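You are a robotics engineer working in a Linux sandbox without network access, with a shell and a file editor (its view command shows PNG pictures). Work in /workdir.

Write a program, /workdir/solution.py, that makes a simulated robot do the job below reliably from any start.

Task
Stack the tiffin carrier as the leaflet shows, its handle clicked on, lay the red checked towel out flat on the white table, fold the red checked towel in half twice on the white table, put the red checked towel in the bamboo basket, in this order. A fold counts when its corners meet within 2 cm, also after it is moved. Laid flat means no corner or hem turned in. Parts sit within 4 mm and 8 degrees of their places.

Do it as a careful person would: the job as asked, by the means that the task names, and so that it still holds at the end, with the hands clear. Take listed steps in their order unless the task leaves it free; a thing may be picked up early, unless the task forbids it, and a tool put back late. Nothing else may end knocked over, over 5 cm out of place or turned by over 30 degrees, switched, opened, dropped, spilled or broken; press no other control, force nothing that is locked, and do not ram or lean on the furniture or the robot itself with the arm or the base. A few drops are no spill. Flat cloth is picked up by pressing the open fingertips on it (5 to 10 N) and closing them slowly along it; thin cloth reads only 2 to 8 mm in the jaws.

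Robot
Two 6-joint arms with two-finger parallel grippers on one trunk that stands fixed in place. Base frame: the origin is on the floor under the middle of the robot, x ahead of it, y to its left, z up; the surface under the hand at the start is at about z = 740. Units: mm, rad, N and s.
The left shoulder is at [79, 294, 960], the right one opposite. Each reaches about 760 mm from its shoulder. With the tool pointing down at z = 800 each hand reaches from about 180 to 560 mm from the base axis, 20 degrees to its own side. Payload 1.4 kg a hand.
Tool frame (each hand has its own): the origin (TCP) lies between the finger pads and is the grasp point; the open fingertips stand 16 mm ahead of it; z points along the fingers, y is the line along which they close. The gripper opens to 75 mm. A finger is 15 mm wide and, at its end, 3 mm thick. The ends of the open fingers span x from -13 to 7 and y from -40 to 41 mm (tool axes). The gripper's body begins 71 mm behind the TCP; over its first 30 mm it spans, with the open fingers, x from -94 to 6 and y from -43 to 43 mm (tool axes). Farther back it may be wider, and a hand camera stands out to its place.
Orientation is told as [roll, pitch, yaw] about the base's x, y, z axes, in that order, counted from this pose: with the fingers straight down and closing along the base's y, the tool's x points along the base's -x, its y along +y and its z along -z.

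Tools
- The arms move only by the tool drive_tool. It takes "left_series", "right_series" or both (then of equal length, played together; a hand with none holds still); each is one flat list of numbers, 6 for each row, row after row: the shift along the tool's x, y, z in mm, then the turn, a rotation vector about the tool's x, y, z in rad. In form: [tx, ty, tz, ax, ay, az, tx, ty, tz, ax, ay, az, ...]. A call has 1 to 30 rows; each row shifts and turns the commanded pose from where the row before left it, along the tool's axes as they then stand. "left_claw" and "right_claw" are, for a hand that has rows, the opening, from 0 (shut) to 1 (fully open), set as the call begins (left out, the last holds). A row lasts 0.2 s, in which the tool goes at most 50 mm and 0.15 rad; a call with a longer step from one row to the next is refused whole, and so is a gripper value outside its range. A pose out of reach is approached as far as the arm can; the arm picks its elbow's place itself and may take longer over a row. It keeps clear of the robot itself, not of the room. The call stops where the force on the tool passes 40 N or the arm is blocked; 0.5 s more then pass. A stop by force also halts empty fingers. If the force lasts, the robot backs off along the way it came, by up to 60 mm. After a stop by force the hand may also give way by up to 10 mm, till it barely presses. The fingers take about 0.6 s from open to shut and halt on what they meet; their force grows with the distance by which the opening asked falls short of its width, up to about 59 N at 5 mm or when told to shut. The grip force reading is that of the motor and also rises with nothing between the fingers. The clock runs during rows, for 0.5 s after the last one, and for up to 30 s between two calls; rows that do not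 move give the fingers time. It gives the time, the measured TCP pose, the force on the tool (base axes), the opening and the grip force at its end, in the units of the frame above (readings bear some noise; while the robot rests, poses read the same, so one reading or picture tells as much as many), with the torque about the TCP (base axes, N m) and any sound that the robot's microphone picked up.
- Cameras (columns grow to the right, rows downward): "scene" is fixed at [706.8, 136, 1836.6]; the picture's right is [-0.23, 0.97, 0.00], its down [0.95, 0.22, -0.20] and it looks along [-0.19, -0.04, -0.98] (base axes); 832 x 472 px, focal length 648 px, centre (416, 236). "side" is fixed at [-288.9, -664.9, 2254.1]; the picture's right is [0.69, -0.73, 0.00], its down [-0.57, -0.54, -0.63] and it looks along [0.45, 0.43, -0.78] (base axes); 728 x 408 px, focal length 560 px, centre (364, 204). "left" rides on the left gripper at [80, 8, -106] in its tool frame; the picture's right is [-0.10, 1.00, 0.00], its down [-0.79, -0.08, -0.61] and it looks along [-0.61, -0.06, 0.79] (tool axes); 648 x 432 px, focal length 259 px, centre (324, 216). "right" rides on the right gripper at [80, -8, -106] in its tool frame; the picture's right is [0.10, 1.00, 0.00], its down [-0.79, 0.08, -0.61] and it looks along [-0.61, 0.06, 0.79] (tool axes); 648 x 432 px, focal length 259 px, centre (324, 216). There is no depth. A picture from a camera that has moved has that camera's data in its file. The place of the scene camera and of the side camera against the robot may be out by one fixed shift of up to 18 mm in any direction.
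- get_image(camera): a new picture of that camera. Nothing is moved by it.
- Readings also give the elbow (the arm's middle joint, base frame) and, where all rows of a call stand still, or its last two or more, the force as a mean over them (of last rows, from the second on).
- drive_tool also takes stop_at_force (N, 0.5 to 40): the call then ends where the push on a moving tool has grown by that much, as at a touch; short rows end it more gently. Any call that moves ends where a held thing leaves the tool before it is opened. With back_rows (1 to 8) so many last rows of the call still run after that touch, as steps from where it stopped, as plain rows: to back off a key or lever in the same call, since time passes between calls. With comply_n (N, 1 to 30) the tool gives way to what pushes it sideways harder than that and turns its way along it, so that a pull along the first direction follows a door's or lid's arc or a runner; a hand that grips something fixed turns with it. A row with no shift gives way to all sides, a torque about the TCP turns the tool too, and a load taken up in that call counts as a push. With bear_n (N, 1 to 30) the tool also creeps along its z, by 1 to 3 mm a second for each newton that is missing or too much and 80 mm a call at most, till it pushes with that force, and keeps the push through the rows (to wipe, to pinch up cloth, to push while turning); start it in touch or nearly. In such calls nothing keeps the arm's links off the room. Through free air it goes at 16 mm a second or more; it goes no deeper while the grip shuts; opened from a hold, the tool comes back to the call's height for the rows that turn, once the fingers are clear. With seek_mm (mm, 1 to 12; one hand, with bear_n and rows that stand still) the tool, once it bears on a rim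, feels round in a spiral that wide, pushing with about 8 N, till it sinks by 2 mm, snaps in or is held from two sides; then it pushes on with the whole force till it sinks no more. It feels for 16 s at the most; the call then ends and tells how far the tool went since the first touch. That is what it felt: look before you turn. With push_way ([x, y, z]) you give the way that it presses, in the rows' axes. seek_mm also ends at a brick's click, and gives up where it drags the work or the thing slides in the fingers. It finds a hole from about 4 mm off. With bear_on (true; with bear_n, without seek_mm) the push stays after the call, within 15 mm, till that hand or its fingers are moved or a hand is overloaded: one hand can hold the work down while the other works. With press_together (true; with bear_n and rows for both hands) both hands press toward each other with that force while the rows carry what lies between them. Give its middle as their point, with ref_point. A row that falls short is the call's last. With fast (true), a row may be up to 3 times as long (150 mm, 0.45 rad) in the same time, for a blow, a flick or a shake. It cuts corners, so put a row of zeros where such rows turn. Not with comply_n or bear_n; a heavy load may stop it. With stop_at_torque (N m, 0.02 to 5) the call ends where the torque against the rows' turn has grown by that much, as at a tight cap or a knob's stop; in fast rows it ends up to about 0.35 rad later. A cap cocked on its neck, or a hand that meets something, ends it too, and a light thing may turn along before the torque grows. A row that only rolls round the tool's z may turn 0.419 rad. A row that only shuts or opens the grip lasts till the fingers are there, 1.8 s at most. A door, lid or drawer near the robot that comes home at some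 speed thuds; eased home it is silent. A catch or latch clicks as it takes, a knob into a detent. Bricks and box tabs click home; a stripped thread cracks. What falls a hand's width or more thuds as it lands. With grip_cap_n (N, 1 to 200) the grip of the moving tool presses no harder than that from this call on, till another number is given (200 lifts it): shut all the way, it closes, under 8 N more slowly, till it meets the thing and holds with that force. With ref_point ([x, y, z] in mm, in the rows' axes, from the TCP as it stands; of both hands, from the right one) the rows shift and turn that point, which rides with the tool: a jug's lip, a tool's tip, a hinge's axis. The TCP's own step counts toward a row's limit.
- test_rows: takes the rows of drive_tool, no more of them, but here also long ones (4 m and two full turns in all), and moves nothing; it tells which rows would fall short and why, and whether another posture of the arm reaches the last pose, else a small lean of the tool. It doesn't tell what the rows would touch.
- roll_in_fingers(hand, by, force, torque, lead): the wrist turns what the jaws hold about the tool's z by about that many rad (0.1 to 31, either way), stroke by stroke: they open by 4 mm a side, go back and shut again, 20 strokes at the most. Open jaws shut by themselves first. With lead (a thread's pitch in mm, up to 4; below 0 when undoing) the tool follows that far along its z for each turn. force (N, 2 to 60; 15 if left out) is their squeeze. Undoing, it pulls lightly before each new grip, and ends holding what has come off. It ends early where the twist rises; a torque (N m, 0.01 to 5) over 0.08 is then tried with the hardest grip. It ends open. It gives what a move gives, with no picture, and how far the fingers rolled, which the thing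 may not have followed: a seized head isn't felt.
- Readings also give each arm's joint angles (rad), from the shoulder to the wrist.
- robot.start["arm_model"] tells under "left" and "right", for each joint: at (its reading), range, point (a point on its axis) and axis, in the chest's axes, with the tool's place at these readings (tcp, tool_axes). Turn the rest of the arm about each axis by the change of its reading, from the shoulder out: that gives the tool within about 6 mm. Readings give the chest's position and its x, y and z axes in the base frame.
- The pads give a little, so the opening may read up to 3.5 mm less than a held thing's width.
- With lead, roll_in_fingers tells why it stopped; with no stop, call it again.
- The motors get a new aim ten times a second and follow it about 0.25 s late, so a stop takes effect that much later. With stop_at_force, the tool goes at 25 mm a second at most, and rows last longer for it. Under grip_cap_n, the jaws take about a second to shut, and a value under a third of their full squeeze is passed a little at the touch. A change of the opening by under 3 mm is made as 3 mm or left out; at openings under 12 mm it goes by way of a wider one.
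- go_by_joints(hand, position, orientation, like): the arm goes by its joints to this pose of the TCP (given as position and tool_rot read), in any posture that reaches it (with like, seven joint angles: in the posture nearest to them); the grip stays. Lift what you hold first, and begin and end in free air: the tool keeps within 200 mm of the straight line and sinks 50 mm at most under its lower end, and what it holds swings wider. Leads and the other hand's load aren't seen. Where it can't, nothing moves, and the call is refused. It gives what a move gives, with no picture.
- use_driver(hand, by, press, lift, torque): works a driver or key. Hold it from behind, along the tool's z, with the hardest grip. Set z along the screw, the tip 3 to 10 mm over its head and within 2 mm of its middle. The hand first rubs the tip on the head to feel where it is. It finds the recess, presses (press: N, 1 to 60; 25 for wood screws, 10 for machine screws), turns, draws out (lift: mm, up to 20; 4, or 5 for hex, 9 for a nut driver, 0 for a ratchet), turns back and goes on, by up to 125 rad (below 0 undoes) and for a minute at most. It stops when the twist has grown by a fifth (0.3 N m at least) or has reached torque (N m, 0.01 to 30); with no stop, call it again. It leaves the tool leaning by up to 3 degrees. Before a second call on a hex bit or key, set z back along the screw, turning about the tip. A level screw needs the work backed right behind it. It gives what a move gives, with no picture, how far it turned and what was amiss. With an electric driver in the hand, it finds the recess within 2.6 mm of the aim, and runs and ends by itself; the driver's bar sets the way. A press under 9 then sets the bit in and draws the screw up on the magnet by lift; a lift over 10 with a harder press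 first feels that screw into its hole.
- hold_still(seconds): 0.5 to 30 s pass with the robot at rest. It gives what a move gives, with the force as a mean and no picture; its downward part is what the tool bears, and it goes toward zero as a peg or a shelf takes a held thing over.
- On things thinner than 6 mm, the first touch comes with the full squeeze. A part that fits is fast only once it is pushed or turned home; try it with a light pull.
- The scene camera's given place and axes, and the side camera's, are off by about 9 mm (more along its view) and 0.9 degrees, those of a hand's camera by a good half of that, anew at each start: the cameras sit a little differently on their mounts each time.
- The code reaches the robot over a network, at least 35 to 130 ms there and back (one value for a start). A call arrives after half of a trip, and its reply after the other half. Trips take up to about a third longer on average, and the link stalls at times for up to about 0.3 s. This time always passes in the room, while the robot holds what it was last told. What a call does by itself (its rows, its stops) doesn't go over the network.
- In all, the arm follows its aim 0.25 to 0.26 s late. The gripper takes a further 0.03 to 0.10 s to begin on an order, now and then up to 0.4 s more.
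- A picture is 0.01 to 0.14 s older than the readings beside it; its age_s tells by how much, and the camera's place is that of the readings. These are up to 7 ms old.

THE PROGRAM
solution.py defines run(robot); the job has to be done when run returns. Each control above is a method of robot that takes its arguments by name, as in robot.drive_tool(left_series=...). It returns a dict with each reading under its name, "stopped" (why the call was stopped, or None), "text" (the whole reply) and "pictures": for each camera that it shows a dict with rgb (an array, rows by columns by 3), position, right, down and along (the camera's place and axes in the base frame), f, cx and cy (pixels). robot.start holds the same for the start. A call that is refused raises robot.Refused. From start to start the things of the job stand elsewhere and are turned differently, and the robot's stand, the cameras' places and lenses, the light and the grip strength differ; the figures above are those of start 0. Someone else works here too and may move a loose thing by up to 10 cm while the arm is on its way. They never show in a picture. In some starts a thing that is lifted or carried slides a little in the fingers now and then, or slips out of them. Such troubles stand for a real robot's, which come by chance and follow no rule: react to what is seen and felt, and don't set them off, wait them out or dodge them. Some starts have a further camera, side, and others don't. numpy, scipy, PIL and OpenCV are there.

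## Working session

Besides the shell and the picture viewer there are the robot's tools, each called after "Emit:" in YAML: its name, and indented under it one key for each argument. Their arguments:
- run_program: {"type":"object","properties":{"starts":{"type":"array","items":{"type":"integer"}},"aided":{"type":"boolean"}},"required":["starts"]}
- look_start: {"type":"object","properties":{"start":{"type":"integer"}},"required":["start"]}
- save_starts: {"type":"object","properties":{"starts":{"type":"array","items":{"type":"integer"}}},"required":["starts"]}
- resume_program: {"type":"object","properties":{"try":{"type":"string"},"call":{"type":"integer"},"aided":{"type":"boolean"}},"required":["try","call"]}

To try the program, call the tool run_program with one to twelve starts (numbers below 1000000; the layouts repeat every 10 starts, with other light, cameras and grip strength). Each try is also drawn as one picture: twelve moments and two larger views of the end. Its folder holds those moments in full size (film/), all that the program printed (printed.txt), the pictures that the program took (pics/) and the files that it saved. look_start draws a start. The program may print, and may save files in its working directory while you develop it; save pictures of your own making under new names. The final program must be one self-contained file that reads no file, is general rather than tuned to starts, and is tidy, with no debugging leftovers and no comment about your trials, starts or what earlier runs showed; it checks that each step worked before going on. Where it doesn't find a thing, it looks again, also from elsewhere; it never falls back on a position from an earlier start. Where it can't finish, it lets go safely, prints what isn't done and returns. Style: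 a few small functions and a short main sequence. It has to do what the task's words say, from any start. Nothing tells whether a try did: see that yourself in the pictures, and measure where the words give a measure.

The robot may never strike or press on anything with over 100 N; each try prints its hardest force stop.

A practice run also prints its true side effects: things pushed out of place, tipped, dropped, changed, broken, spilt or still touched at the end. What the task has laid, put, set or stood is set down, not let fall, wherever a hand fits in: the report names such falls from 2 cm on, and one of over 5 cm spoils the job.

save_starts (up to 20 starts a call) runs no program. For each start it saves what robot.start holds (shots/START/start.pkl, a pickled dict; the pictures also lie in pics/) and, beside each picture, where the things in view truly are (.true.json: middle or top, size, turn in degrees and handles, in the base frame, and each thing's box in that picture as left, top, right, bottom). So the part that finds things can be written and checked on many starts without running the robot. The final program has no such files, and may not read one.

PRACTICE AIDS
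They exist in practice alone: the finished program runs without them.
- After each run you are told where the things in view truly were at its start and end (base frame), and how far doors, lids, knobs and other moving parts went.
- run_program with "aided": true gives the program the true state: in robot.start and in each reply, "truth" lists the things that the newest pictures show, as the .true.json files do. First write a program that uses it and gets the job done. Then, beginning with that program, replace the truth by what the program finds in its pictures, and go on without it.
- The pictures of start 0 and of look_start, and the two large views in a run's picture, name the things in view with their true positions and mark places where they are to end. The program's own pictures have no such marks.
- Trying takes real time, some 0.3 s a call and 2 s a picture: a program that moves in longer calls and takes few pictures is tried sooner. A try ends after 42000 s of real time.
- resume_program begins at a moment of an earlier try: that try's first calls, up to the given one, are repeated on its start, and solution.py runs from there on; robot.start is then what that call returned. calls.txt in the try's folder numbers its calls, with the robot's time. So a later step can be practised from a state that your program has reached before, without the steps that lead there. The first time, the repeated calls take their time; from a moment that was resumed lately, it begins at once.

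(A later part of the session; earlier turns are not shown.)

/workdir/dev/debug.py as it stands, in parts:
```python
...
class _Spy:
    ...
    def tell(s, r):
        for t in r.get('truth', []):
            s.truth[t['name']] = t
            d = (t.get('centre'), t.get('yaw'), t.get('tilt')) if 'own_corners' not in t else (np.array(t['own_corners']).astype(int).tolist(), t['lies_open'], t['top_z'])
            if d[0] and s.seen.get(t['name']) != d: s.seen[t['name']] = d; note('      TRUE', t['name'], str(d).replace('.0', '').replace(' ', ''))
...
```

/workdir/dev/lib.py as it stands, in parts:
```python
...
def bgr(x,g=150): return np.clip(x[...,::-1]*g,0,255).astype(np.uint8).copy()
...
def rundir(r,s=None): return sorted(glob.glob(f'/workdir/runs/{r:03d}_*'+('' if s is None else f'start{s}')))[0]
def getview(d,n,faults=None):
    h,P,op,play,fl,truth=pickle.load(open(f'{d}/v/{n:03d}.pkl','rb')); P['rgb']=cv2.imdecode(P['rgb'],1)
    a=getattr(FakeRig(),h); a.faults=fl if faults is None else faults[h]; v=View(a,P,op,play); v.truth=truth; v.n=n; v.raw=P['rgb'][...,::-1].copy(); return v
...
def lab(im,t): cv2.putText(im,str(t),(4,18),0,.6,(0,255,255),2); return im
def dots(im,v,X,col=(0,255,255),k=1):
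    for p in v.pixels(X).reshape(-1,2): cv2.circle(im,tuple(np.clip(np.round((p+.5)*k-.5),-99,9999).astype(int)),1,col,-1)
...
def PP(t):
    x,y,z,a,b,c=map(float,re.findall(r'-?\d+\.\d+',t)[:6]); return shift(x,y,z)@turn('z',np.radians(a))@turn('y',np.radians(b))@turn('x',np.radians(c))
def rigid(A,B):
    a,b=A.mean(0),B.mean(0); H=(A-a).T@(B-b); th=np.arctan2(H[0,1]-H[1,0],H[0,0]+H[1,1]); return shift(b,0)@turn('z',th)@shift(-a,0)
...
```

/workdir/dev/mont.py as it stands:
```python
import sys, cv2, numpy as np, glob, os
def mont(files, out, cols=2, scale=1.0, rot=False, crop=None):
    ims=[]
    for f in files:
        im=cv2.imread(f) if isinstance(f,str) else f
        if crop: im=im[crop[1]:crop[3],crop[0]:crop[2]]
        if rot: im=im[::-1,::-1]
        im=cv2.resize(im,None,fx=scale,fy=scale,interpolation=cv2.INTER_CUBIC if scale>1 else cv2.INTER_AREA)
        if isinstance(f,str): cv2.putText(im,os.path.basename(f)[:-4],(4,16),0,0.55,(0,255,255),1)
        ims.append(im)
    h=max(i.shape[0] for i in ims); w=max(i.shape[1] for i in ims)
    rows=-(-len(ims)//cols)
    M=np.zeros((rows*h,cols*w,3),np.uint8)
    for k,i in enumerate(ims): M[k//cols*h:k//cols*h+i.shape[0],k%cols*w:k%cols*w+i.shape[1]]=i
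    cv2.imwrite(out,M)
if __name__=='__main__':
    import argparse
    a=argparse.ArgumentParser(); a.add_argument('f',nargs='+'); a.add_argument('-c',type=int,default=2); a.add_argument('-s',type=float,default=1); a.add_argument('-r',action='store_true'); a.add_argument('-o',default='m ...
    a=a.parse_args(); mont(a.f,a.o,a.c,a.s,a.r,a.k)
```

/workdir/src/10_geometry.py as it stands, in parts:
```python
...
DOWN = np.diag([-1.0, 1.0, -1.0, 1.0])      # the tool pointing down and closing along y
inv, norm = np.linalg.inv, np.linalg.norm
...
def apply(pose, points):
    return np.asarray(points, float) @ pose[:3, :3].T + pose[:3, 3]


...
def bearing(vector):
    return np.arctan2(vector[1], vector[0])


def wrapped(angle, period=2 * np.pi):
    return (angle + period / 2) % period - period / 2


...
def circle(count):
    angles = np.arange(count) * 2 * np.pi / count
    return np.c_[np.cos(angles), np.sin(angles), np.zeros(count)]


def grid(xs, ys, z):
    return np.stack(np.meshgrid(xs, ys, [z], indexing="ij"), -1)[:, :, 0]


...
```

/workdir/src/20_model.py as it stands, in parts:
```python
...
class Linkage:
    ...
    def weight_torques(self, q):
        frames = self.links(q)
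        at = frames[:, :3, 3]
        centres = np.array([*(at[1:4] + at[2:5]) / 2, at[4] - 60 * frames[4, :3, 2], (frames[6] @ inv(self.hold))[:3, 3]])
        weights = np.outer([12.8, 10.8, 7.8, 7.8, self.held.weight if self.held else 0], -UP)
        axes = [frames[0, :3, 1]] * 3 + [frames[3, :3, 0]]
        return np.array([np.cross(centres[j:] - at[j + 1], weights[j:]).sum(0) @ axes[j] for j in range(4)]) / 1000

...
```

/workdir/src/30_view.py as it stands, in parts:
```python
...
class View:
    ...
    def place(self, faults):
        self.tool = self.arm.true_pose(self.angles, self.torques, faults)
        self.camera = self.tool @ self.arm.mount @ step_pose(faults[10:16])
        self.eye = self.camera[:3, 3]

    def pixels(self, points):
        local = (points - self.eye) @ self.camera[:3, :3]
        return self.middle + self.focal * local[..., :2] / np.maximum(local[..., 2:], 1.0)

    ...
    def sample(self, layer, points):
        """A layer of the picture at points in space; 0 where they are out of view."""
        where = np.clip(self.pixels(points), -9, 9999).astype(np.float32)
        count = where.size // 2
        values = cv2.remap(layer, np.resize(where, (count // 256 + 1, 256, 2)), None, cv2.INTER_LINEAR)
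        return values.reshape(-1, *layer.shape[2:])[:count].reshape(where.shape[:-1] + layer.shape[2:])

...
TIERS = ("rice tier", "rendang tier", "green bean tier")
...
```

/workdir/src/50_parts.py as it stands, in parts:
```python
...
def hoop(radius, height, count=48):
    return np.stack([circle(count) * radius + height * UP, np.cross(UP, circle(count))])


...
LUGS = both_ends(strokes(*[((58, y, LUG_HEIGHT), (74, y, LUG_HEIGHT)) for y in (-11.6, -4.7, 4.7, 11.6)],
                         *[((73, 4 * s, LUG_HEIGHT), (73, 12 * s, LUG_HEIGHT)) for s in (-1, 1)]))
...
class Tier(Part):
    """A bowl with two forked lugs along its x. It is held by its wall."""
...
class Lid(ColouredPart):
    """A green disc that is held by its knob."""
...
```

Emit:
run_program:
  starts: [5,7,9]
  aided: true

```text
start 5: the program ran to its end; ended at 292 s after 226 calls; force stops 0; side effects: none; picture: runs/009_start5/film.png
truly, at the start (base frame, mm): tiffin frame middle [416.0, 352.0, 831.0], turned -90.0 degrees; rice tier middle [466.0, 29.0, 766.0], turned 1.0 degrees; rendang tier middle [439.0, 195.0, 766.0], turned 175.0 degrees; green bean tier middle [569.0, 353.0, 766.0], turned -97.0 degrees; tiffin lid middle [642.0, 22.0, 753.0], turned 119.0 degrees; tiffin handle middle [580.0, 185.0, 749.0], turned -99.0 degrees; red checked towel middle [466.0, -245.0, 760.0], its own corners [[522.0, -164.0, 751.0], [500.0, -269.0, 741.0], [382.0, -347.0, 741.0], [472.0, -179.0, 741.0]], 20% lying open; white table top [737.0, 340.0, 740.0], turned -90.0 degrees; towel basket top [479.0, 593.0, 744.0], turned -92.0 degrees; bamboo basket middle [479.0, 593.0, 757.0], turned -92.0 degrees
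truly, at the end (base frame, mm): tiffin frame middle [414.0, 353.0, 831.0], turned -93.0 degrees; rice tier middle [415.0, 354.0, 770.0], turned -93.0 degrees; rendang tier middle [415.0, 353.0, 816.0], turned -93.0 degrees; green bean tier middle [414.0, 354.0, 862.0], turned -93.0 degrees; tiffin lid middle [415.0, 348.0, 898.0], turned 91.0 degrees; tiffin handle middle [580.0, 185.0, 749.0], turned -99.0 degrees; red checked towel middle [466.0, -245.0, 760.0], its own corners [[522.0, -164.0, 751.0], [500.0, -269.0, 741.0], [382.0, -347.0, 741.0], [472.0, -179.0, 741.0]], 20% lying open; white table top [737.0, 340.0, 740.0], turned -90.0 degrees; towel basket top [479.0, 593.0, 744.0], turned -92.0 degrees
", line 1232, in persist
    return step(scene, *arguments)
  File "solution.py", line 1183, in mount
    raise Trouble(f"the {part.name} is not in sight")
<run_path>.Trouble: the lid is not in sight

start 7: the program ran to its end; ended at 366 s after 295 calls; force stops 0; side effects: none; picture: runs/009_start7/film.png
truly, at the start (base frame, mm): tiffin frame middle [398.0, 264.0, 831.0], turned 178.0 degrees; rice tier middle [411.0, -41.0, 766.0], turned -170.0 degrees; rendang tier middle [420.0, 107.0, 766.0], turned -171.0 degrees; green bean tier middle [573.0, 303.0, 766.0], turned -81.0 degrees; tiffin lid middle [587.0, -45.0, 753.0], turned -84.0 degrees; tiffin handle middle [572.0, 103.0, 749.0], turned -108.0 degrees; red checked towel middle [567.0, -236.0, 762.0], its own corners [[655.0, -186.0, 747.0], [591.0, -258.0, 741.0], [456.0, -296.0, 741.0], [591.0, -181.0, 769.0]], 20% lying open; white table top [737.0, 290.0, 740.0], turned -90.0 degrees; towel basket top [452.0, 534.0, 744.0], turned -92.0 degrees; bamboo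 basket middle [452.0, 534.0, 757.0], turned -92.0 degrees
truly, at the end (base frame, mm): tiffin frame middle [398.0, 260.0, 831.0], turned -168.0 degrees; rice tier middle [396.0, 260.0, 770.0], turned -169.0 degrees; rendang tier middle [398.0, 260.0, 816.0], turned -169.0 degrees; green bean tier middle [397.0, 261.0, 862.0], turned 12.0 degrees; tiffin lid middle [415.0, 237.0, 901.0], turned -133.0 degrees; tiffin handle middle [572.0, 103.0, 749.0], turned -108.0 degrees; red checked towel middle [567.0, -236.0, 762.0], its own corners [[655.0, -186.0, 747.0], [591.0, -258.0, 741.0], [456.0, -296.0, 741.0], [591.0, -181.0, 769.0]], 20% lying open; white table top [737.0, 290.0, 740.0], turned -90.0 degrees; towel basket top [452.0, 534.0, 744.0], turned -92.0 degrees; leaflet middle [809.0, 247.0, 873.0], turned -102.0 degrees
", line 1232, in persist
    return step(scene, *arguments)
  File "solution.py", line 1183, in mount
    raise Trouble(f"the {part.name} is not in sight")
<run_path>.Trouble: the lid is not in sight

start 9: the program ran to its end; ended at 484 s after 402 calls; force stops 0; side effects: none; picture: runs/009_start9/film.png
truly, at the start (base frame, mm): tiffin frame middle [420.0, 250.0, 831.0], turned -90.0 degrees; rice tier middle [441.0, -83.0, 766.0], turned 21.0 degrees; rendang tier middle [404.0, 87.0, 766.0], turned 93.0 degrees; green bean tier middle [560.0, 250.0, 766.0], turned -90.0 degrees; tiffin lid middle [610.0, -94.0, 753.0], turned -95.0 degrees; tiffin handle middle [571.0, 71.0, 749.0], turned -92.0 degrees; red checked towel middle [569.0, -303.0, 762.0], its own corners [[670.0, -248.0, 750.0], [600.0, -325.0, 741.0], [478.0, -380.0, 741.0], [575.0, -252.0, 776.0]], 21% lying open; white table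 top [737.0, 240.0, 740.0], turned -90.0 degrees; towel basket top [465.0, 463.0, 744.0], turned -88.0 degrees; bamboo basket middle [465.0, 463.0, 757.0], turned -88.0 degrees
truly, at the end (base frame, mm): tiffin frame middle [373.0, 270.0, 831.0], turned -98.0 degrees; rice tier middle [372.0, 271.0, 770.0], turned -98.0 degrees; rendang tier middle [373.0, 270.0, 816.0], turned 81.0 degrees; green bean tier middle [372.0, 271.0, 862.0], turned -98.0 degrees; tiffin lid middle [373.0, 271.0, 895.0], turned -121.0 degrees; tiffin handle middle [373.0, 270.0, 923.0], turned 81.0 degrees; red checked towel middle [569.0, -303.0, 762.0], its own corners [[670.0, -248.0, 750.0], [600.0, -325.0, 741.0], [478.0, -380.0, 741.0], [575.0, -252.0, 776.0]], 21% lying open; white table top [737.0, 240.0, 740.0], turned -90.0 degrees; towel basket top [465.0, 463.0, 744.0], turned -88.0 degrees; bamboo basket middle [465.0, 463.0, 757.0], turned -88.0 degrees
```

```bash
cd /workdir; cat > dev/lg.sh <<'E'
#!/bin/bash
# lg.sh run start from-regex to-regex [grep -E keep]
sed -n "/$3/,/$4/p" /workdir/runs/$(printf %03d $1)_*start$2/log.txt | grep -E "${5:-.}" | sed 's/  */ /g; s/TRUE tiffin /T /; s/TRUE /T /; s/ | / /g; s/ p-\?0.0 r-\?0.0//g; s/ 740.0//g; s/ left$//' | cut -c1-170
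E
chmod +x dev/lg.sh; for s in 5 7 9; do echo "== $s"; dev/lg.sh 9 $s '^survey' '^take lid' '^(survey|depths|seat|inspect|TROUB|NOT|frame)' | head -24; done
```

```text
== 5
survey <400.4 347.1 y89.4> <448.7 23.9 y0.1> <422.5 190.7 y-5.2> <553.3 347.7 y83.3> <624.0 15.8 y71.9> <555.7 180.6 749.0 y-98.9 p0.0 r90.0>
frame <400.3 348.9 y89.4> 0.53 <432.5 166.1 y90.8> 0.67
depths [13.4,13.9]
seat <-0.8 2.1 0.6 y-0.1 p0.1 r0.3>
inspect <400.1 346.8 y86.9> <2.0 -0.5 -0.7 y-177.4 p0.2 r1.5>
frame <396.5 347.7 y86.9> 0.50 <394.6 345.4 y100.2> 0.47
depths [9.2,9.2]
seat <0.4 -0.9 0.2 y0.0 p0.1 r0.0>
inspect <399.0 347.3 y86.8> <0.9 -0.7 0.3 y0.1 p0.2 r-0.3>
frame <397.8 348.5 y86.8> 0.44 <398.7 348.2 y88.4> 0.48
depths [11.3,11.6]
seat <0.3 -0.1 0.5 y0.0 p-0.0 r-0.3>
inspect <398.5 346.3 y88.2> <1.9 0.3 0.8 y-1.4 p-0.0 r0.7>
survey <400.7 347.0 y86.3> None <557.4 179.5 749.0 y-99.2 p0.0 r90.0>
TROUBLE the lid is not in sight
survey <400.3 347.5 y86.6> None <557.2 179.8 749.0 y-99.1 p0.0 r90.0>
TROUBLE the lid is not in sight
== 7
survey <398.1 255.9 y177.4> <408.2 -48.9 y8.8> <419.4 99.2 y7.9> <573.9 292.7 y-83.8> <583.6 -55.3 y177.0> <564.3 94.5 749.0 y-108.9 p0.0 r90.0>
TROUBLE the rice tier is not where it was
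survey <398.6 256.0 y177.6> <435.4 -35.7 y8.8> <419.3 99.6 y7.6> <573.8 293.2 y-84.7> <583.3 -54.6 y168.0> <564.0 95.2 749.0 y-109.0 p0.0 r90.0>
frame <399.7 258.4 y177.6> 0.56 <598.6 305.8 y12.5> 0.64
depths [3.6,7.8]
depths [3.4,9.5]
depths [3.3,9.9]
depths [3.5,3.6]
depths [9.8,11.0]
seat <0.1 -0.3 0.1 y0.0 p-0.1 r0.1>
inspect <397.2 255.8 y177.3> <0.8 0.2 1.2 y-179.8 p0.7 r1.0>
frame <397.1 257.0 y177.3> 0.43 <569.0 294.5 y16.5> 0.48
depths [8.9,9.7]
seat <1.5 -0.4 -0.8 y-0.1 p-0.3 r-0.2>
inspect <397.5 256.6 y177.0> <-1.1 1.0 0.5 y-179.7 p0.6 r0.4>
frame <394.1 254.8 y177.0> 0.56 <398.2 256.3 y-1.1> 0.57
depths [11.0,11.1]
seat <-0.4 -0.8 -1.6 y-0.2 p-0.2 r-0.1>
inspect <403.8 254.7 y-178.1> <7.6 1.6 0.6 y175.1 p0.9 r-0.4>
NOT SEATED
survey <397.6 252.5 y11.0> None <563.9 96.0 749.0 y-108.9 p0.0 r90.0>
TROUBLE the lid is not in sight
survey <397.5 252.7 y11.1> None <563.8 95.8 749.0 y-109.0 p0.0 r90.0>
TROUBLE the lid is not in sight
== 9
survey <381.9 266.4 y90.2> <446.0 -80.5 y21.2> <408.8 89.2 y-86.3> <564.1 252.0 y88.1> <614.6 -91.1 y167.4> <568.4 73.6 749.0 y-91.7 p0.0 r90.0>
frame <380.4 266.3 y90.2> 0.67 <417.7 63.2 y89.0> 0.74
depths [4.0,8.4]
depths [7.0,6.4]
seat <0.5 1.2 4.8 y0.4 p-0.1 r0.1>
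seat <3.2 1.8 4.9 y-0.1 p0.0 r0.2>
seat <-2.2 2.3 4.4 y0.1 p-0.1 r0.5>
seat <0.4 3.5 4.3 y0.1 p-0.2 r0.6>
seat <-0.9 -0.8 4.6 y0.1 p0.0 r0.2>
TROUBLE the rice tier does not go down into its place
survey <380.1 269.8 y86.1> <442.6 -85.8 y27.3> <408.8 88.2 y-86.3> <564.0 250.9 y87.8> <614.6 -92.7 y168.3> <568.5 72.6 749.0 y-91.7 p0.0 r90.0>
frame <379.7 270.6 y86.1> 0.71 <420.8 59.0 y100.1> 0.75
depths [11.9,12.2]
seat <0.4 -1.8 -0.7 y-0.0 p-0.1 r-0.4>
inspect <378.1 269.4 y84.3> <0.8 1.5 0.5 y-178.1 p-0.1 r-0.1>
frame <377.1 270.1 y84.3> 0.72 <376.8 270.1 y84.6> 0.72
depths [4.2,9.7]
depths [11.0,6.3]
seat <0.5 0.4 2.2 y-0.0 p-0.2 r-0.1>
inspect <378.1 269.9 y82.3> <-0.0 0.0 -0.0 y-178.0 p-0.4 r0.1>
frame <375.8 270.1 y82.3> 0.63 <375.9 270.0 y82.4> 0.63
depths [6.9,6.6]
seat <0.8 0.2 -1.1 y0.0 p-0.1 r-0.0>
inspect <377.0 270.1 y83.1> <0.8 0.2 -0.2 y179.2 p-0.2 r-0.0>
```

```bash
cd /workdir && for s in 5 7; do echo "== $s"; dev/lg.sh 9 $s '^take lid' '^TROUB' '^(take|seen|held|depths|seat|inspect|TROUB|NOT|frame)|TRUE|look' | head -36 | tr '\n' ';'; done
```

```text
== 5
take lid left <-4.3 0.0 28.7 y0.0 p-40.1 r0.0> <624.0 15.8 y-33.1> <398.5 346.3 882.0 y-61.8>; T banana leaf bundle ([1055,-110,904],-91,0); T banana leaf bundle ([1055,-110,752],-89,0); T banana leaf bundle ([1055,-110,904],-91,0); T banana leaf bundle ([1055,-110,752],-89,0); T banana leaf bundle ([1055,-110,904],-91,0); T banana leaf bundle ([1055,-110,752],-89,0); look 151;seen <626.1 13.3 y-34.1>; look 153;seen <628.0 13.2 y-32.9>; T lid ([627,28,781],119,5); T lid ([640,23,811],119,1); T banana leaf bundle ([1055,-110,904],-91,0); T banana leaf bundle ([1055,-110,752],-89,0); T banana leaf bundle ([1055,-110,904],-91,0); look 166;held <-1.4 0.1 30.6 y-0.0 p-40.9 r0.4>; T lid ([426,331,949],90,1);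 T lid ([427,331,950],90,1); look 168;TROUBLE the lid is not in the hand as it should be;== 7
take lid left <-4.3 0.0 28.7 y0.0 p-40.1 r0.0> <583.3 -54.6 y-27.0> <403.8 254.7 882.0 y-73.1>; look 214;seen <585.3 -54.5 y-26.6>; look 221;seen <586.5 -56.6 y-25.0>; T lid ([587,-46,753],-84,0); T lid ([572,-37,782],-85,5); T lid ([585,-45,817],-85,1); T lid ([585,-45,815],-85,0); look 235;held <-0.2 -0.1 30.4 y-0.0 p-41.0 r-0.1>; T lid ([412,239,947],-132,0); look 237;TROUBLE the lid is not in the hand as it should be;
```

```bash
cd /workdir && sed -i "s/            s.truth\[t\['name'\]\] = t/            s.truth[t['name']] = t\n            if not _re.search('tier|tiffin|towel|basket', t['name']): continue/" dev/debug.py; dev/lg.sh 9 9 '^take rice' '^seat' '^(take|held|depths|seat|TROUB|frame)|TRUE.*(tier|frame)|look' | head -42 | tr '\n' ';' | sed 's/T rice tier//g'; echo; echo; dev/lg.sh 9 9 '^take lid' '^real' '^(take|seen|held|depths|seat|inspect|TROUB|NOT|frame|pressed|found|handle|real)|TRUE tiffin|look|!!' | tr '\n' ';'| sed 's/T handle//g;s/T lid//g'
```

```text
take rice tier left <-13.5 50.2 53.1 y9.7 p-8.6 r0.0> <446.0 -80.5 y21.2> <381.9 266.4 744.0 y-89.8>; look 30; look 39;  ([440,-82,766],21,0);  ([433,-76,803],21,3);  ([441,-83,829],21,0); look 46;held <-12.5 50.1 52.0 y8.6 p-8.5 r0.4>;  ([270,235,960],-91,3);  ([269,235,960],-91,3); look 48;held <-12.0 50.5 52.6 y7.6 p-8.2 r-0.6>;frame <380.4 266.3 y90.2> 0.67 <417.7 63.2 y89.0> 0.74;  ([377,264,962],-92,2); look 50;held <-12.1 50.4 52.5 y7.7 p-8.1 r-0.7>;  ([375,267,923],-92,1);  ([375,267,919],-92,1);  ([375,266,919],-92,1);  ([376,265,918],-92,1);  ([376,266,921],-92,1);  ([376,267,920],-92,1); look 60;  ([375,265,907],-92,1); look 62;held <-11.8 50.2 52.4 y7.4 p-6.4 r-0.3>;depths [4.0,8.4];  ([375,265,918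],-92,1); look 64;held <-11.9 50.3 52.6 y7.5 p-6.7 r-0.6>;  ([378,268,919],-92,1);  ([378,266,919],-92,1); look 67;  ([377,266,906],-92,2); look 69;held <-11.8 50.2 52.1 y7.4 p-7.0 r-0.5>;depths [7.0,6.4]; T frame ([375,270,831],-94,0);  ([375,271,779],-94,10);  ([375,270,780],-95,9);  ([375,270,781],-94,9); T frame ([376,269,831],-94,0);

take lid left <-5.1 0.0 27.3 y0.0 p-51.6 r0.0> <614.6 -92.7 y-41.7> <377.0 270.1 882.0 y-66.9>; look 269;seen <616.5 -94.1 y-41.6>; look 273;seen <615.4 -92.2 y-41.4>;  ([610,-94,754],-95,0);  ([604,-90,793],-95,2);  ([609,-93,813],-95,0); look 279;held <-5.5 -0.4 27.5 y0.0 p-50.8 r-0.4>;  ([381,251,946],-120,1); look 281;held <-6.9 0.1 28.0 y0.1 p-51.1 r-0.2>;frame <377.0 268.6 y83.1> 0.50 <264.7 3.9 y79.3> 0.59;  ([372,270,952],-121,1);  ([372,270,953],-121,1); look 283;held <-7.4 0.3 28.1 y0.0 p-51.0 r-0.1>;  ([374,272,911],-121,1);  ([372,272,906],-120,1);  ([374,271,896],-120,0);seat <1.1 1.1 -0.2 y0.3 p-0.6 r0.1>;  ([373,271,895],-120,0); look 292; look 294; look 296;inspect <376.8 270.5 y83.3> <0.9 -0.8 -0.9 y-149.5 p0.5 r-1.5>;take handle left <64.0 10.5 -11.1 y90.0 p46.5 r0.0> <568.5 72.6 749.0 y-91.7 p0.0 r90.0> <428.1 22.1 763.2 y135.0 p0.0 r7.4>; look 299;seen <568.0 70.9 749.0 y-92.1 p0.0 r90.0>; look 302;seen <567.7 70.5 749.0 y-92.7 p-0.0 r90.0>;  ([572,69,749],-93,90);  ([569,69,796],-93,88);  ([572,67,809],-93,89); look 307;held <63.4 10.9 -9.3 y90.3 p50.9 r0.1>;  ([408,31,820],135,3);  ([425,19,820],135,3); look 310;held <64.0 11.8 -8.1 y90.5 p48.6 r0.1>;  ([422,21,767],135,4);  ([422,19,765],135,5);  ([422,20,758],135,5);  ([422,22,755],132,0); look 320; look 322; look 324;found again None;TROUBLE the handle is not where it was set down; look 328 right; look 330 right; look 332 right; look 334 right; look 336 right;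 look 340; look 342; look 344; look 346; look 348; look 350; look 352;handle stances 0.34 0.43 1.11;take handle left <-2.0 0.0 6.0 y0.0> <427.4 22.5 762.5 y-47.7> <379.4 269.6 928.0 y-98.7>; look 356;seen <427.8 21.2 762.5 y-48.1>; look 362;seen <428.5 21.8 762.5 y-48.0>;  ([421,21,755],132,0);  ([420,22,808],132,1);  ([422,21,815],132,0); look 370;held <-0.7 -0.2 3.9 y-0.1 p-4.1 r-0.0>;  ([367,235,955],81,4); look 372;held <-1.4 -0.2 2.6 y-0.1 p-0.3 r-0.0>;frame <378.2 270.2 y81.3> 0.26 <377.8 269.3 y139.9> 0.45;  ([374,268,953],81,1); look 374;held <-1.2 -0.3 2.6 y-0.1 p-0.3 r-0.0>;  ([372,270,942],81,1);  ([373,270,941],81,1);  ([374,270,942],81,1); look 380; T frame ([373,269,831],-98,0);  ([373,270,925],82,1); look 382;held <-1.1 -0.3 2.2 y-0.1 p0.1 r-0.0>;depths [8.6,9.7]; !! 383 {'heard': 'snap'};  ([373,270,923],82,1);pressed <-1.0 -0.9 4.5 y0.7 p-0.2 r0.8> (); look 384; T frame ([373,270,831],-98,0);  ([373,271,895],-121,0);pressed <-1.1 -3.0 0.6 y0.7 p0.3 r2.3> (); look 386;  ([373,270,923],82,0);  ([373,270,923],81,0); look 398; look 400; look 402;inspect <379.5 273.4 y78.1> <-3.1 1.7 1.3 y-176.0 p1.2 r-3.5>;NOT SEATED;real 652.60;
```

```bash
cd /workdir/dev && grep -E "TRUE tiffin frame" ../runs/009_start9/log.txt | head -4; cat > t14.py <<'E'
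from lib import *
ims=[]
for s,want in ((9,(0,1,2,3)),(7,(0,3,4)),(5,(0,))):
    d=rundir(9,s); L=open(d+'/log.txt').read().split('\n'); k=-1; lk=[]; H=[]
    for l in L:
        if l.startswith(('survey','inspect')): F=PP(l)
        if l.startswith('   look'): lk.append(int(l.split()[1]))
        if l.startswith('held'): H.append(PP(l)@DOWN)
        if l.startswith('depths'):
            k+=1
            if k in want:
                v=getview(d,lk[-2]); v.arm.held=Tier('a',0); v.arm.hold=H[-2]; v.torques=v.arm.weight_torques(v.angles+v.arm.faults[:6]); v.place(v.arm.faults); z=2.5
                im=cv2.resize(v.raw,None,fx=z,fy=z,interpolation=cv2.INTER_CUBIC)
                dots(im,v,apply(F,[(x,0,h) for x in (-64,64) for h in np.linspace(0,179,12)]),k=z)
                dots(im,v,apply(F,hoop(54,4,24)[0]),(0,0,255),k=z)
                dots(im,v,apply(v.tool@inv(H[-2]),LUGS[0]),(0,255,0),k=z)
                c=v.pixels(apply(v.tool@inv(H[-2]),[-64,0,39]))*z
                ims.append(lab(cv2.getRectSubPix(im,(480,380),(float(c[0]),190.)),f'{s}/{lk[-2]} {l}'))
mont(ims,'/workdir/my/a.png',4,1)
E
python3 t14.py
```

```text
      TRUE tiffin frame ([420,250,831],-90,0)
      TRUE tiffin frame ([377,265,831],-90,0)
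      TRUE tiffin frame ([375,270,831],-94,0)
      TRUE tiffin frame ([376,269,831],-94,0)
```

View /workdir/my/a.png

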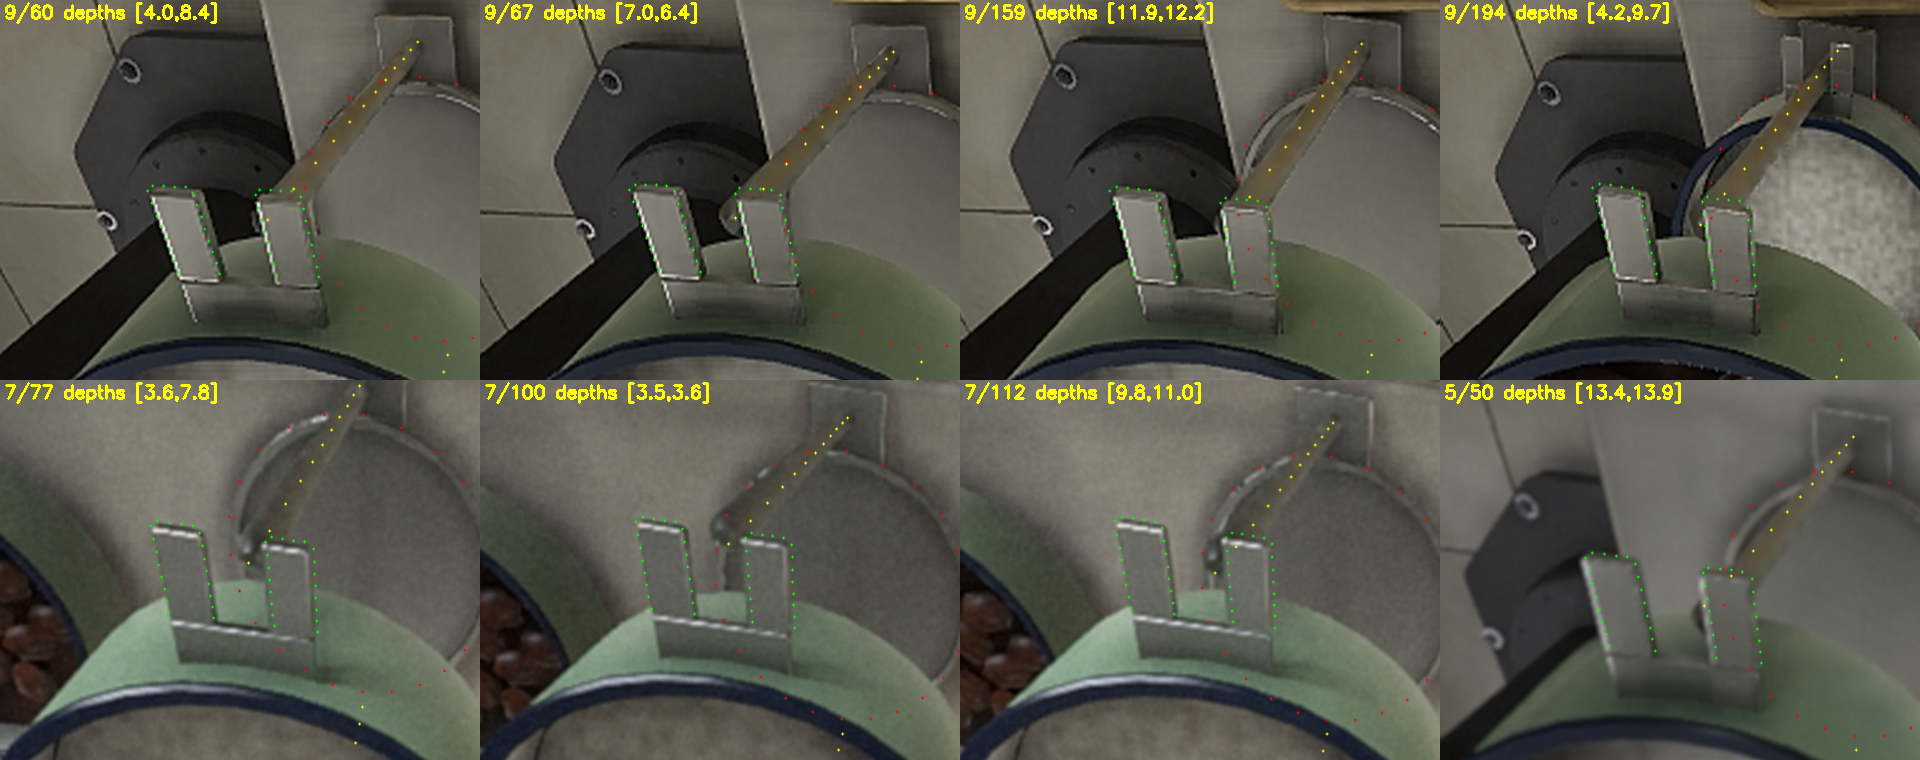

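```bash
cd /workdir/dev && cat > t15.py <<'E'
from lib import *
ims=[]
for s,want in ((7,(2,)),(9,(3,4))):
    d=rundir(9,s); L=open(d+'/log.txt').read().split('\n'); k=-1; lk=[]
    for l in L:
        if l.startswith('   look'): lk.append(int(l.split()[1]))
        if l.startswith('inspect'):
            k+=1; F=PP(l)
            if k in want:
              for n in lk[-3:]:
                v=getview(d,n); z=1.4
                im=cv2.resize(v.raw,None,fx=z,fy=z,interpolation=cv2.INTER_CUBIC)
                dots(im,v,apply(F,[(x,0,h) for x in (-64,64) for h in np.linspace(140,179,3)]),k=z)
                ims.append(lab(im[:400,200:690].copy(),f'{s}/{n}'))
for n in (302,310,322): ims.append(lab(cv2.resize(getview(d,n).raw,None,fx=1,fy=1)[:400,80:570].copy(),n))
mont(ims,'/workdir/my/a.png',4,1)
E
python3 t15.py
```

```text
(no output)
```

View /workdir/my/a.png

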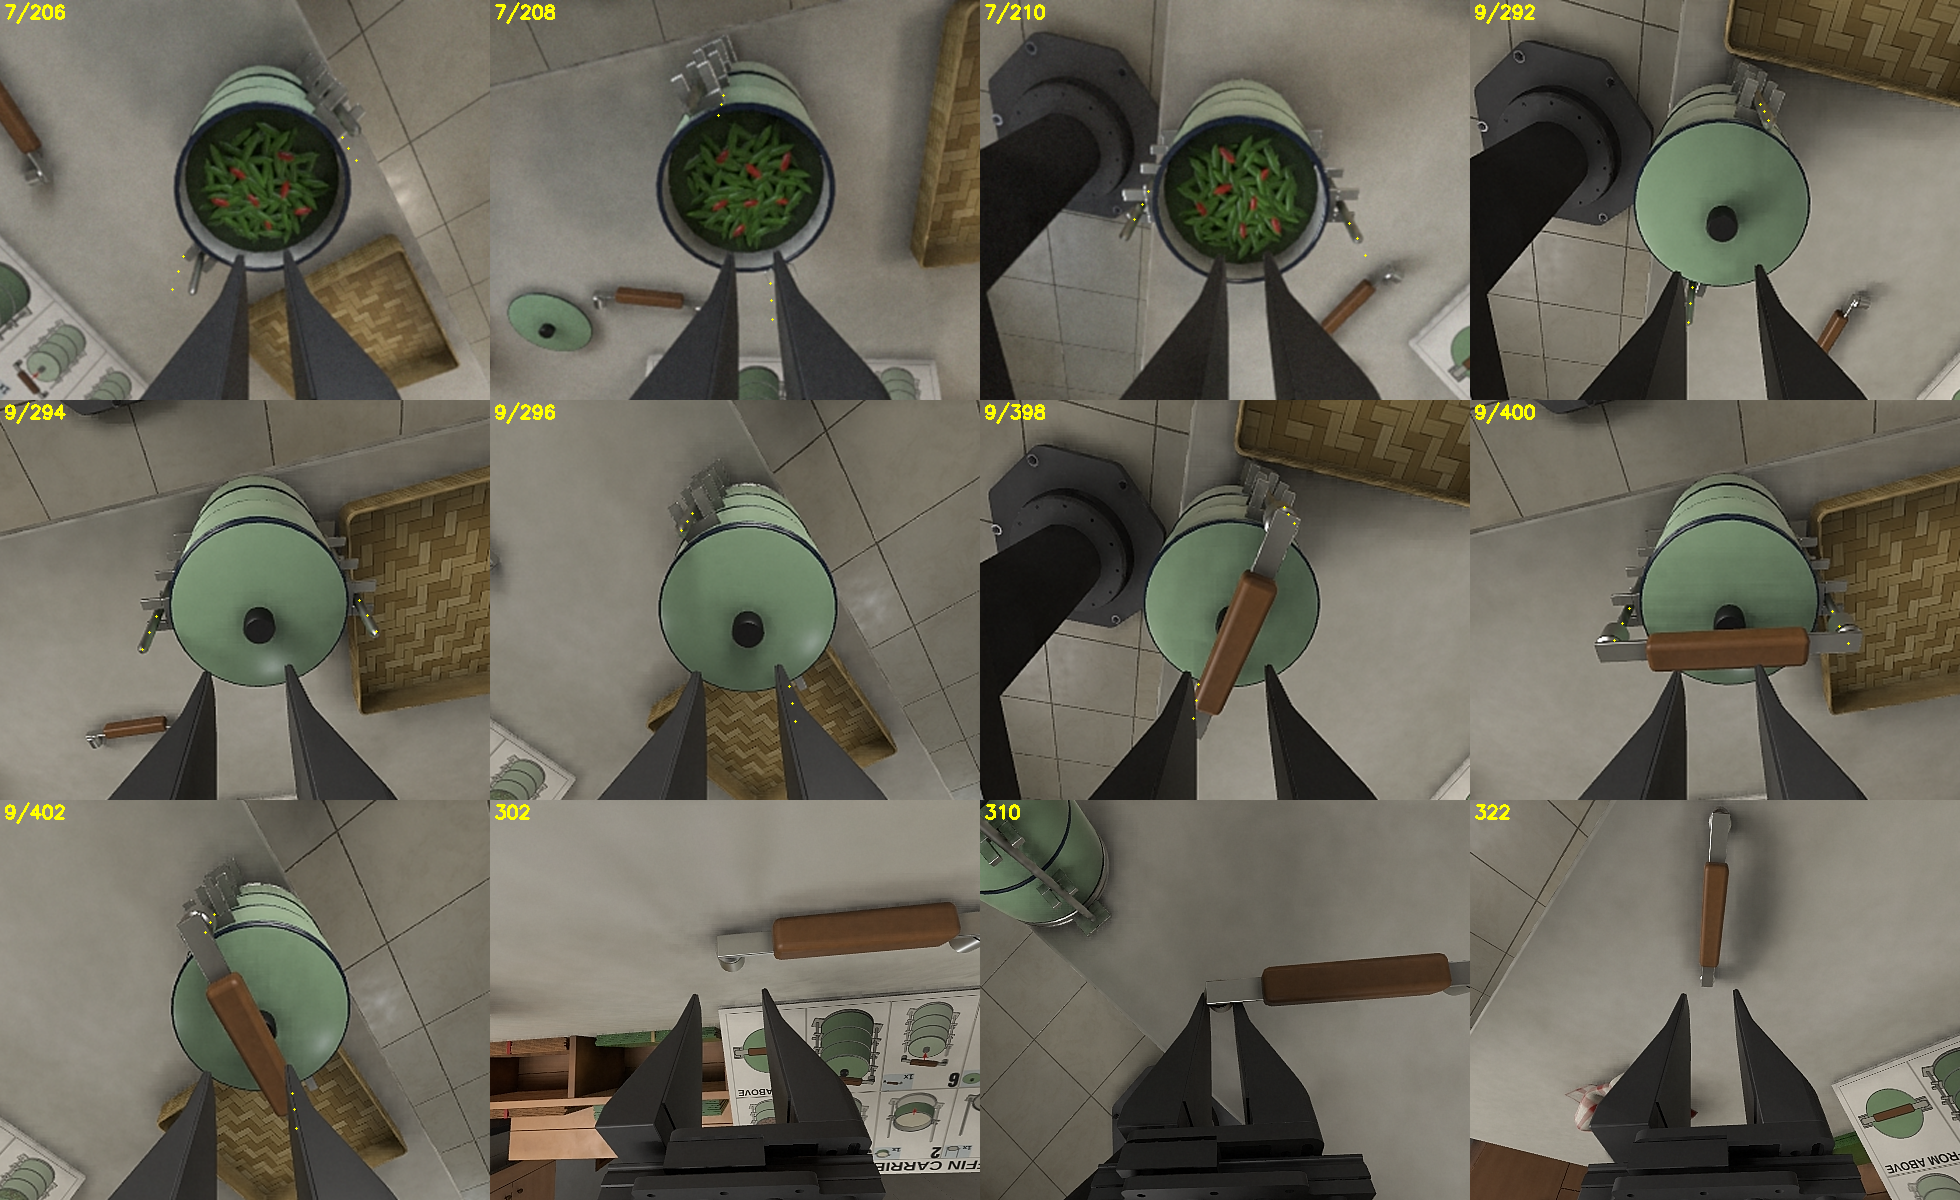

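```bash
cd /workdir && dev/lg.sh 9 7 '^take green' '^inspect' | head -1;  dev/lg.sh 9 7 '^take green' '^inspect' | sed -n '/^depths/,$p' | cut -c1-110; dev/lg.sh 9 9 '^take handle' '^real' ' \. ' | sed -n '5,7p;/ 38[13578] /p;/ 39[0-3] /p' | cut -c1-110
```

```text
take green bean tier left <-38.3 35.4 53.1 y40.1 p-25.8 r0.0> <573.8 293.2 y-84.7> <397.5 256.6 836.0 y-3.0>
depths [11.0,11.1]
 . 193 l t231 n3 <356.7 285.9 884.2 y49.0 p-25.9 r-0.7> F [1.4,-0.1,-1.7] op 3.20
 T frame ([397,260,831],-170,0)
 T rice tier ([396,260,770],-171,0)
 T rendang tier ([398,260,816],-171,0)
 T green bean tier ([399,260,876],11,1)
 . 194 l t232 n1 <356.1 286.4 881.9 y50.0 p-26.0 r-0.4> F [-3.5,0.1,-2.6] op 3.20
 T frame ([397,260,831],-169,0)
 T rice tier ([396,260,770],-170,0)
 T rendang tier ([398,260,816],-170,0)
 T green bean tier ([399,260,873],12,0)
 . 195 l t233 n1 <356.1 285.7 882.1 y50.0 p-26.0 r-0.4> F [0.8,0.4,-1.6] op 3.20
 . 196 l t234 n1 <356.2 285.8 882.1 y50.1 p-26.0 r-0.4> F [3.1,-0.8,-1.9] op 3.20
 T green bean tier ([399,260,873],13,0)
 . 197 l t234 n1 <355.8 285.8 881.1 y50.1 p-26.0 r-0.3> F [0.3,-0.1,-2.6] op 3.20
 T green bean tier ([398,260,873],13,0)
 . 198 l t235 n1 <355.7 285.9 881.2 y50.1 p-26.0 r-0.3> F [0.9,0.0,-3.1] op 3.20
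 . 199 l t236 n1 <355.7 285.8 881.4 y50.1 p-25.9 r-0.3> F [1.2,-1.7,-3.2] op 3.20
 T frame ([397,260,831],-168,0)
 . 200 l t237 n1 <355.0 286.2 883.0 y49.7 p-26.1 r-0.5> F [1.0,-1.2,-3.0] op 3.20
 T rendang tier ([398,260,816],-169,0)
 T green bean tier ([398,260,874],12,0)
 . 201 l t238 n5 <354.9 286.5 870.0 y49.8 p-26.1 r-0.6> F [1.1,-0.4,1.5] op 3.20
 T frame ([398,260,831],-168,0)
 T rice tier ([396,260,770],-169,0)
 T green bean tier ([397,261,862],12,0)
seat <-0.4 -0.8 -1.6 y-0.2 p-0.2 r-0.1>
 . 202 l t240 n3 <359.5 287.1 871.0 y50.9 p-26.5 r-1.6> F [0.0,-0.1,0.7] op 15.10
 . 203 l t241 n3 <362.2 287.6 899.7 y51.4 p-26.8 r-2.2> F [-0.7,0.4,-3.0] op 15.10
 . 204 l t242 n4 <362.2 287.4 979.6 y51.4 p-26.8 r-2.2> F [-0.9,0.9,-2.2] op 15.10
 . 205 l t244 n4 <385.9 239.5 977.3 y58.6 p-0.9 r-0.4> F [-3.8,0.3,-1.4] op 15.10
 look 206
 . 207 l t246 n9 <377.4 260.1 974.6 y-6.6 p-2.5 r-0.2> F [2.7,-0.4,0.9] op 15.10
 look 208
 . 209 l t249 n9 <393.3 275.2 971.9 y-73.4 p-0.0 r-0.1> F [3.6,-0.9,1.5] op 15.10
 look 210
inspect <403.8 254.7 y-178.1> <7.6 1.6 0.6 y175.1 p0.9 r-0.4>
 . 303 l t359 n2 <582.4 4.7 745.0 y-2.5 p-43.7 r-0.2> F [5.7,-3.2,-0.6] op 35.20
 . 304 l t360 n3 <581.7 5.2 744.2 y-2.5 p-43.5 r-0.1> F [-1.4,0.8,0.7] op 13.90
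 . 305 l t362 n5 <578.1 5.3 791.7 y-3.3 p-42.2 r0.5> F [4.3,-3.4,-1.4] op 13.90
 . 381 l t462 n6 <379.0 276.4 921.5 y-98.3 p-0.4 r0.2> F [-1.1,-0.4,-0.4] op 17.20
 . 383 l t466 n15 <378.8 277.1 918.7 y-98.1 p-0.1 r0.8> F [0.6,-3.1,12.6] op 17.20 bear_n=12 push_way=[0.00670
 . 385 l t469 n15 <377.0 277.6 914.9 y-98.1 p0.4 r2.2> F [-1.0,-3.8,27.6] op 17.60 bear_n=30 push_way=[0.00670
 . 387 l t470 n1 <378.6 277.2 917.8 y-98.1 p0.4 r2.7> F [-1.4,-2.8,23.3] op 17.60
 . 388 l t471 n1 <378.6 277.2 918.0 y-98.1 p0.4 r2.7> F [-2.4,-2.5,19.8] op 17.60
 . 390 l t472 n1 <378.9 277.1 918.5 y-98.1 p0.5 r2.0> F [-3.2,-1.5,9.0] op 17.60
 . 391 l t473 n1 <378.9 276.7 918.9 y-98.3 p0.3 r1.1> F [-1.6,-1.9,2.4] op 17.40
 . 392 l t474 n1 <378.4 276.9 919.1 y-98.4 p0.2 r0.7> F [-4.3,-0.3,-1.4] op 17.40
 . 393 l t475 n3 <380.2 276.8 918.1 y-98.7 p0.2 r0.4> F [-0.4,-0.2,0.3] op 29.30
```

```bash
cd /workdir/dev && cat >> lib.py <<'E'
def gauge_of(d):
    L=open(d+'/log.txt').read().split('\n'); lk=None
    for l in L:
        if l.startswith('   look'): lk=int(l.split()[1])
        if l.startswith('survey'): break
    sv=[PP(t) for t in re.findall('<.*?>',l)][:4]; v=getview(d,lk)
    return rigid(np.array([p[:2,3] for p in sv]),np.array([v.truth[k]['centre'][:2] for k in ('tiffin frame',)+TIERS]))
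def held_views(r,s):
    d=rundir(r,s); G=gauge_of(d); out=[]; k=-1; name=''; prev=None
    for l in open(d+'/log.txt'):
        if l.startswith('nominal'): k+=1; name=TIERS[k]; prev=PP(l)@DOWN
        if l.startswith('take'): name=l[5:].split(' left')[0].split(' right')[0]; prev=PP(l)@DOWN
        if l.startswith('   look'): n=int(l.split()[1])
        if l.startswith('held'):
            g=PP(l)@DOWN; v=getview(d,n); v.arm.held=Tier('a',0) if 'tier' in name else Lid('l',0); v.arm.hold=g
            v.torques=v.arm.weight_torques(v.angles+v.arm.faults[:6]); v.place(v.arm.faults); out.append((name,v,prev,g,G)); prev=g
    return out
E
cat > t16.py <<'E'
from lib import *
ims=[]
for r,s in ((9,5),(9,7),(9,9),(7,0),(7,4),(8,6)):
    last=None
    for name,v,prev,g,G in held_views(r,s):
        if 'tier' not in name: continue
        p=v.tool@inv(g); e=np.degrees(wrapped(bearing((G@p)[:2,0])-np.radians(v.truth[name]['yaw']),np.pi))
        if abs(e)>1.6 or name!=last:
            X=apply(p,grid(np.arange(-80,-48,.2),np.arange(-20,20,.2),39)); im=bgr(v.sample(v.rgb,X),170)
            for q in LUGS[0]: cv2.circle(im,(int((q[1]+20)*5),int((q[0]+80)*5)),1,(0,0,255),-1)
            ims.append(lab(im,f'{s}/{v.n} {e:.1f} {g[1,3]:.0f}'))
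        last=name
mont(ims,'/workdir/my/a.png',9,1)
E
python3 t16.py
```

```text
(no output)
```

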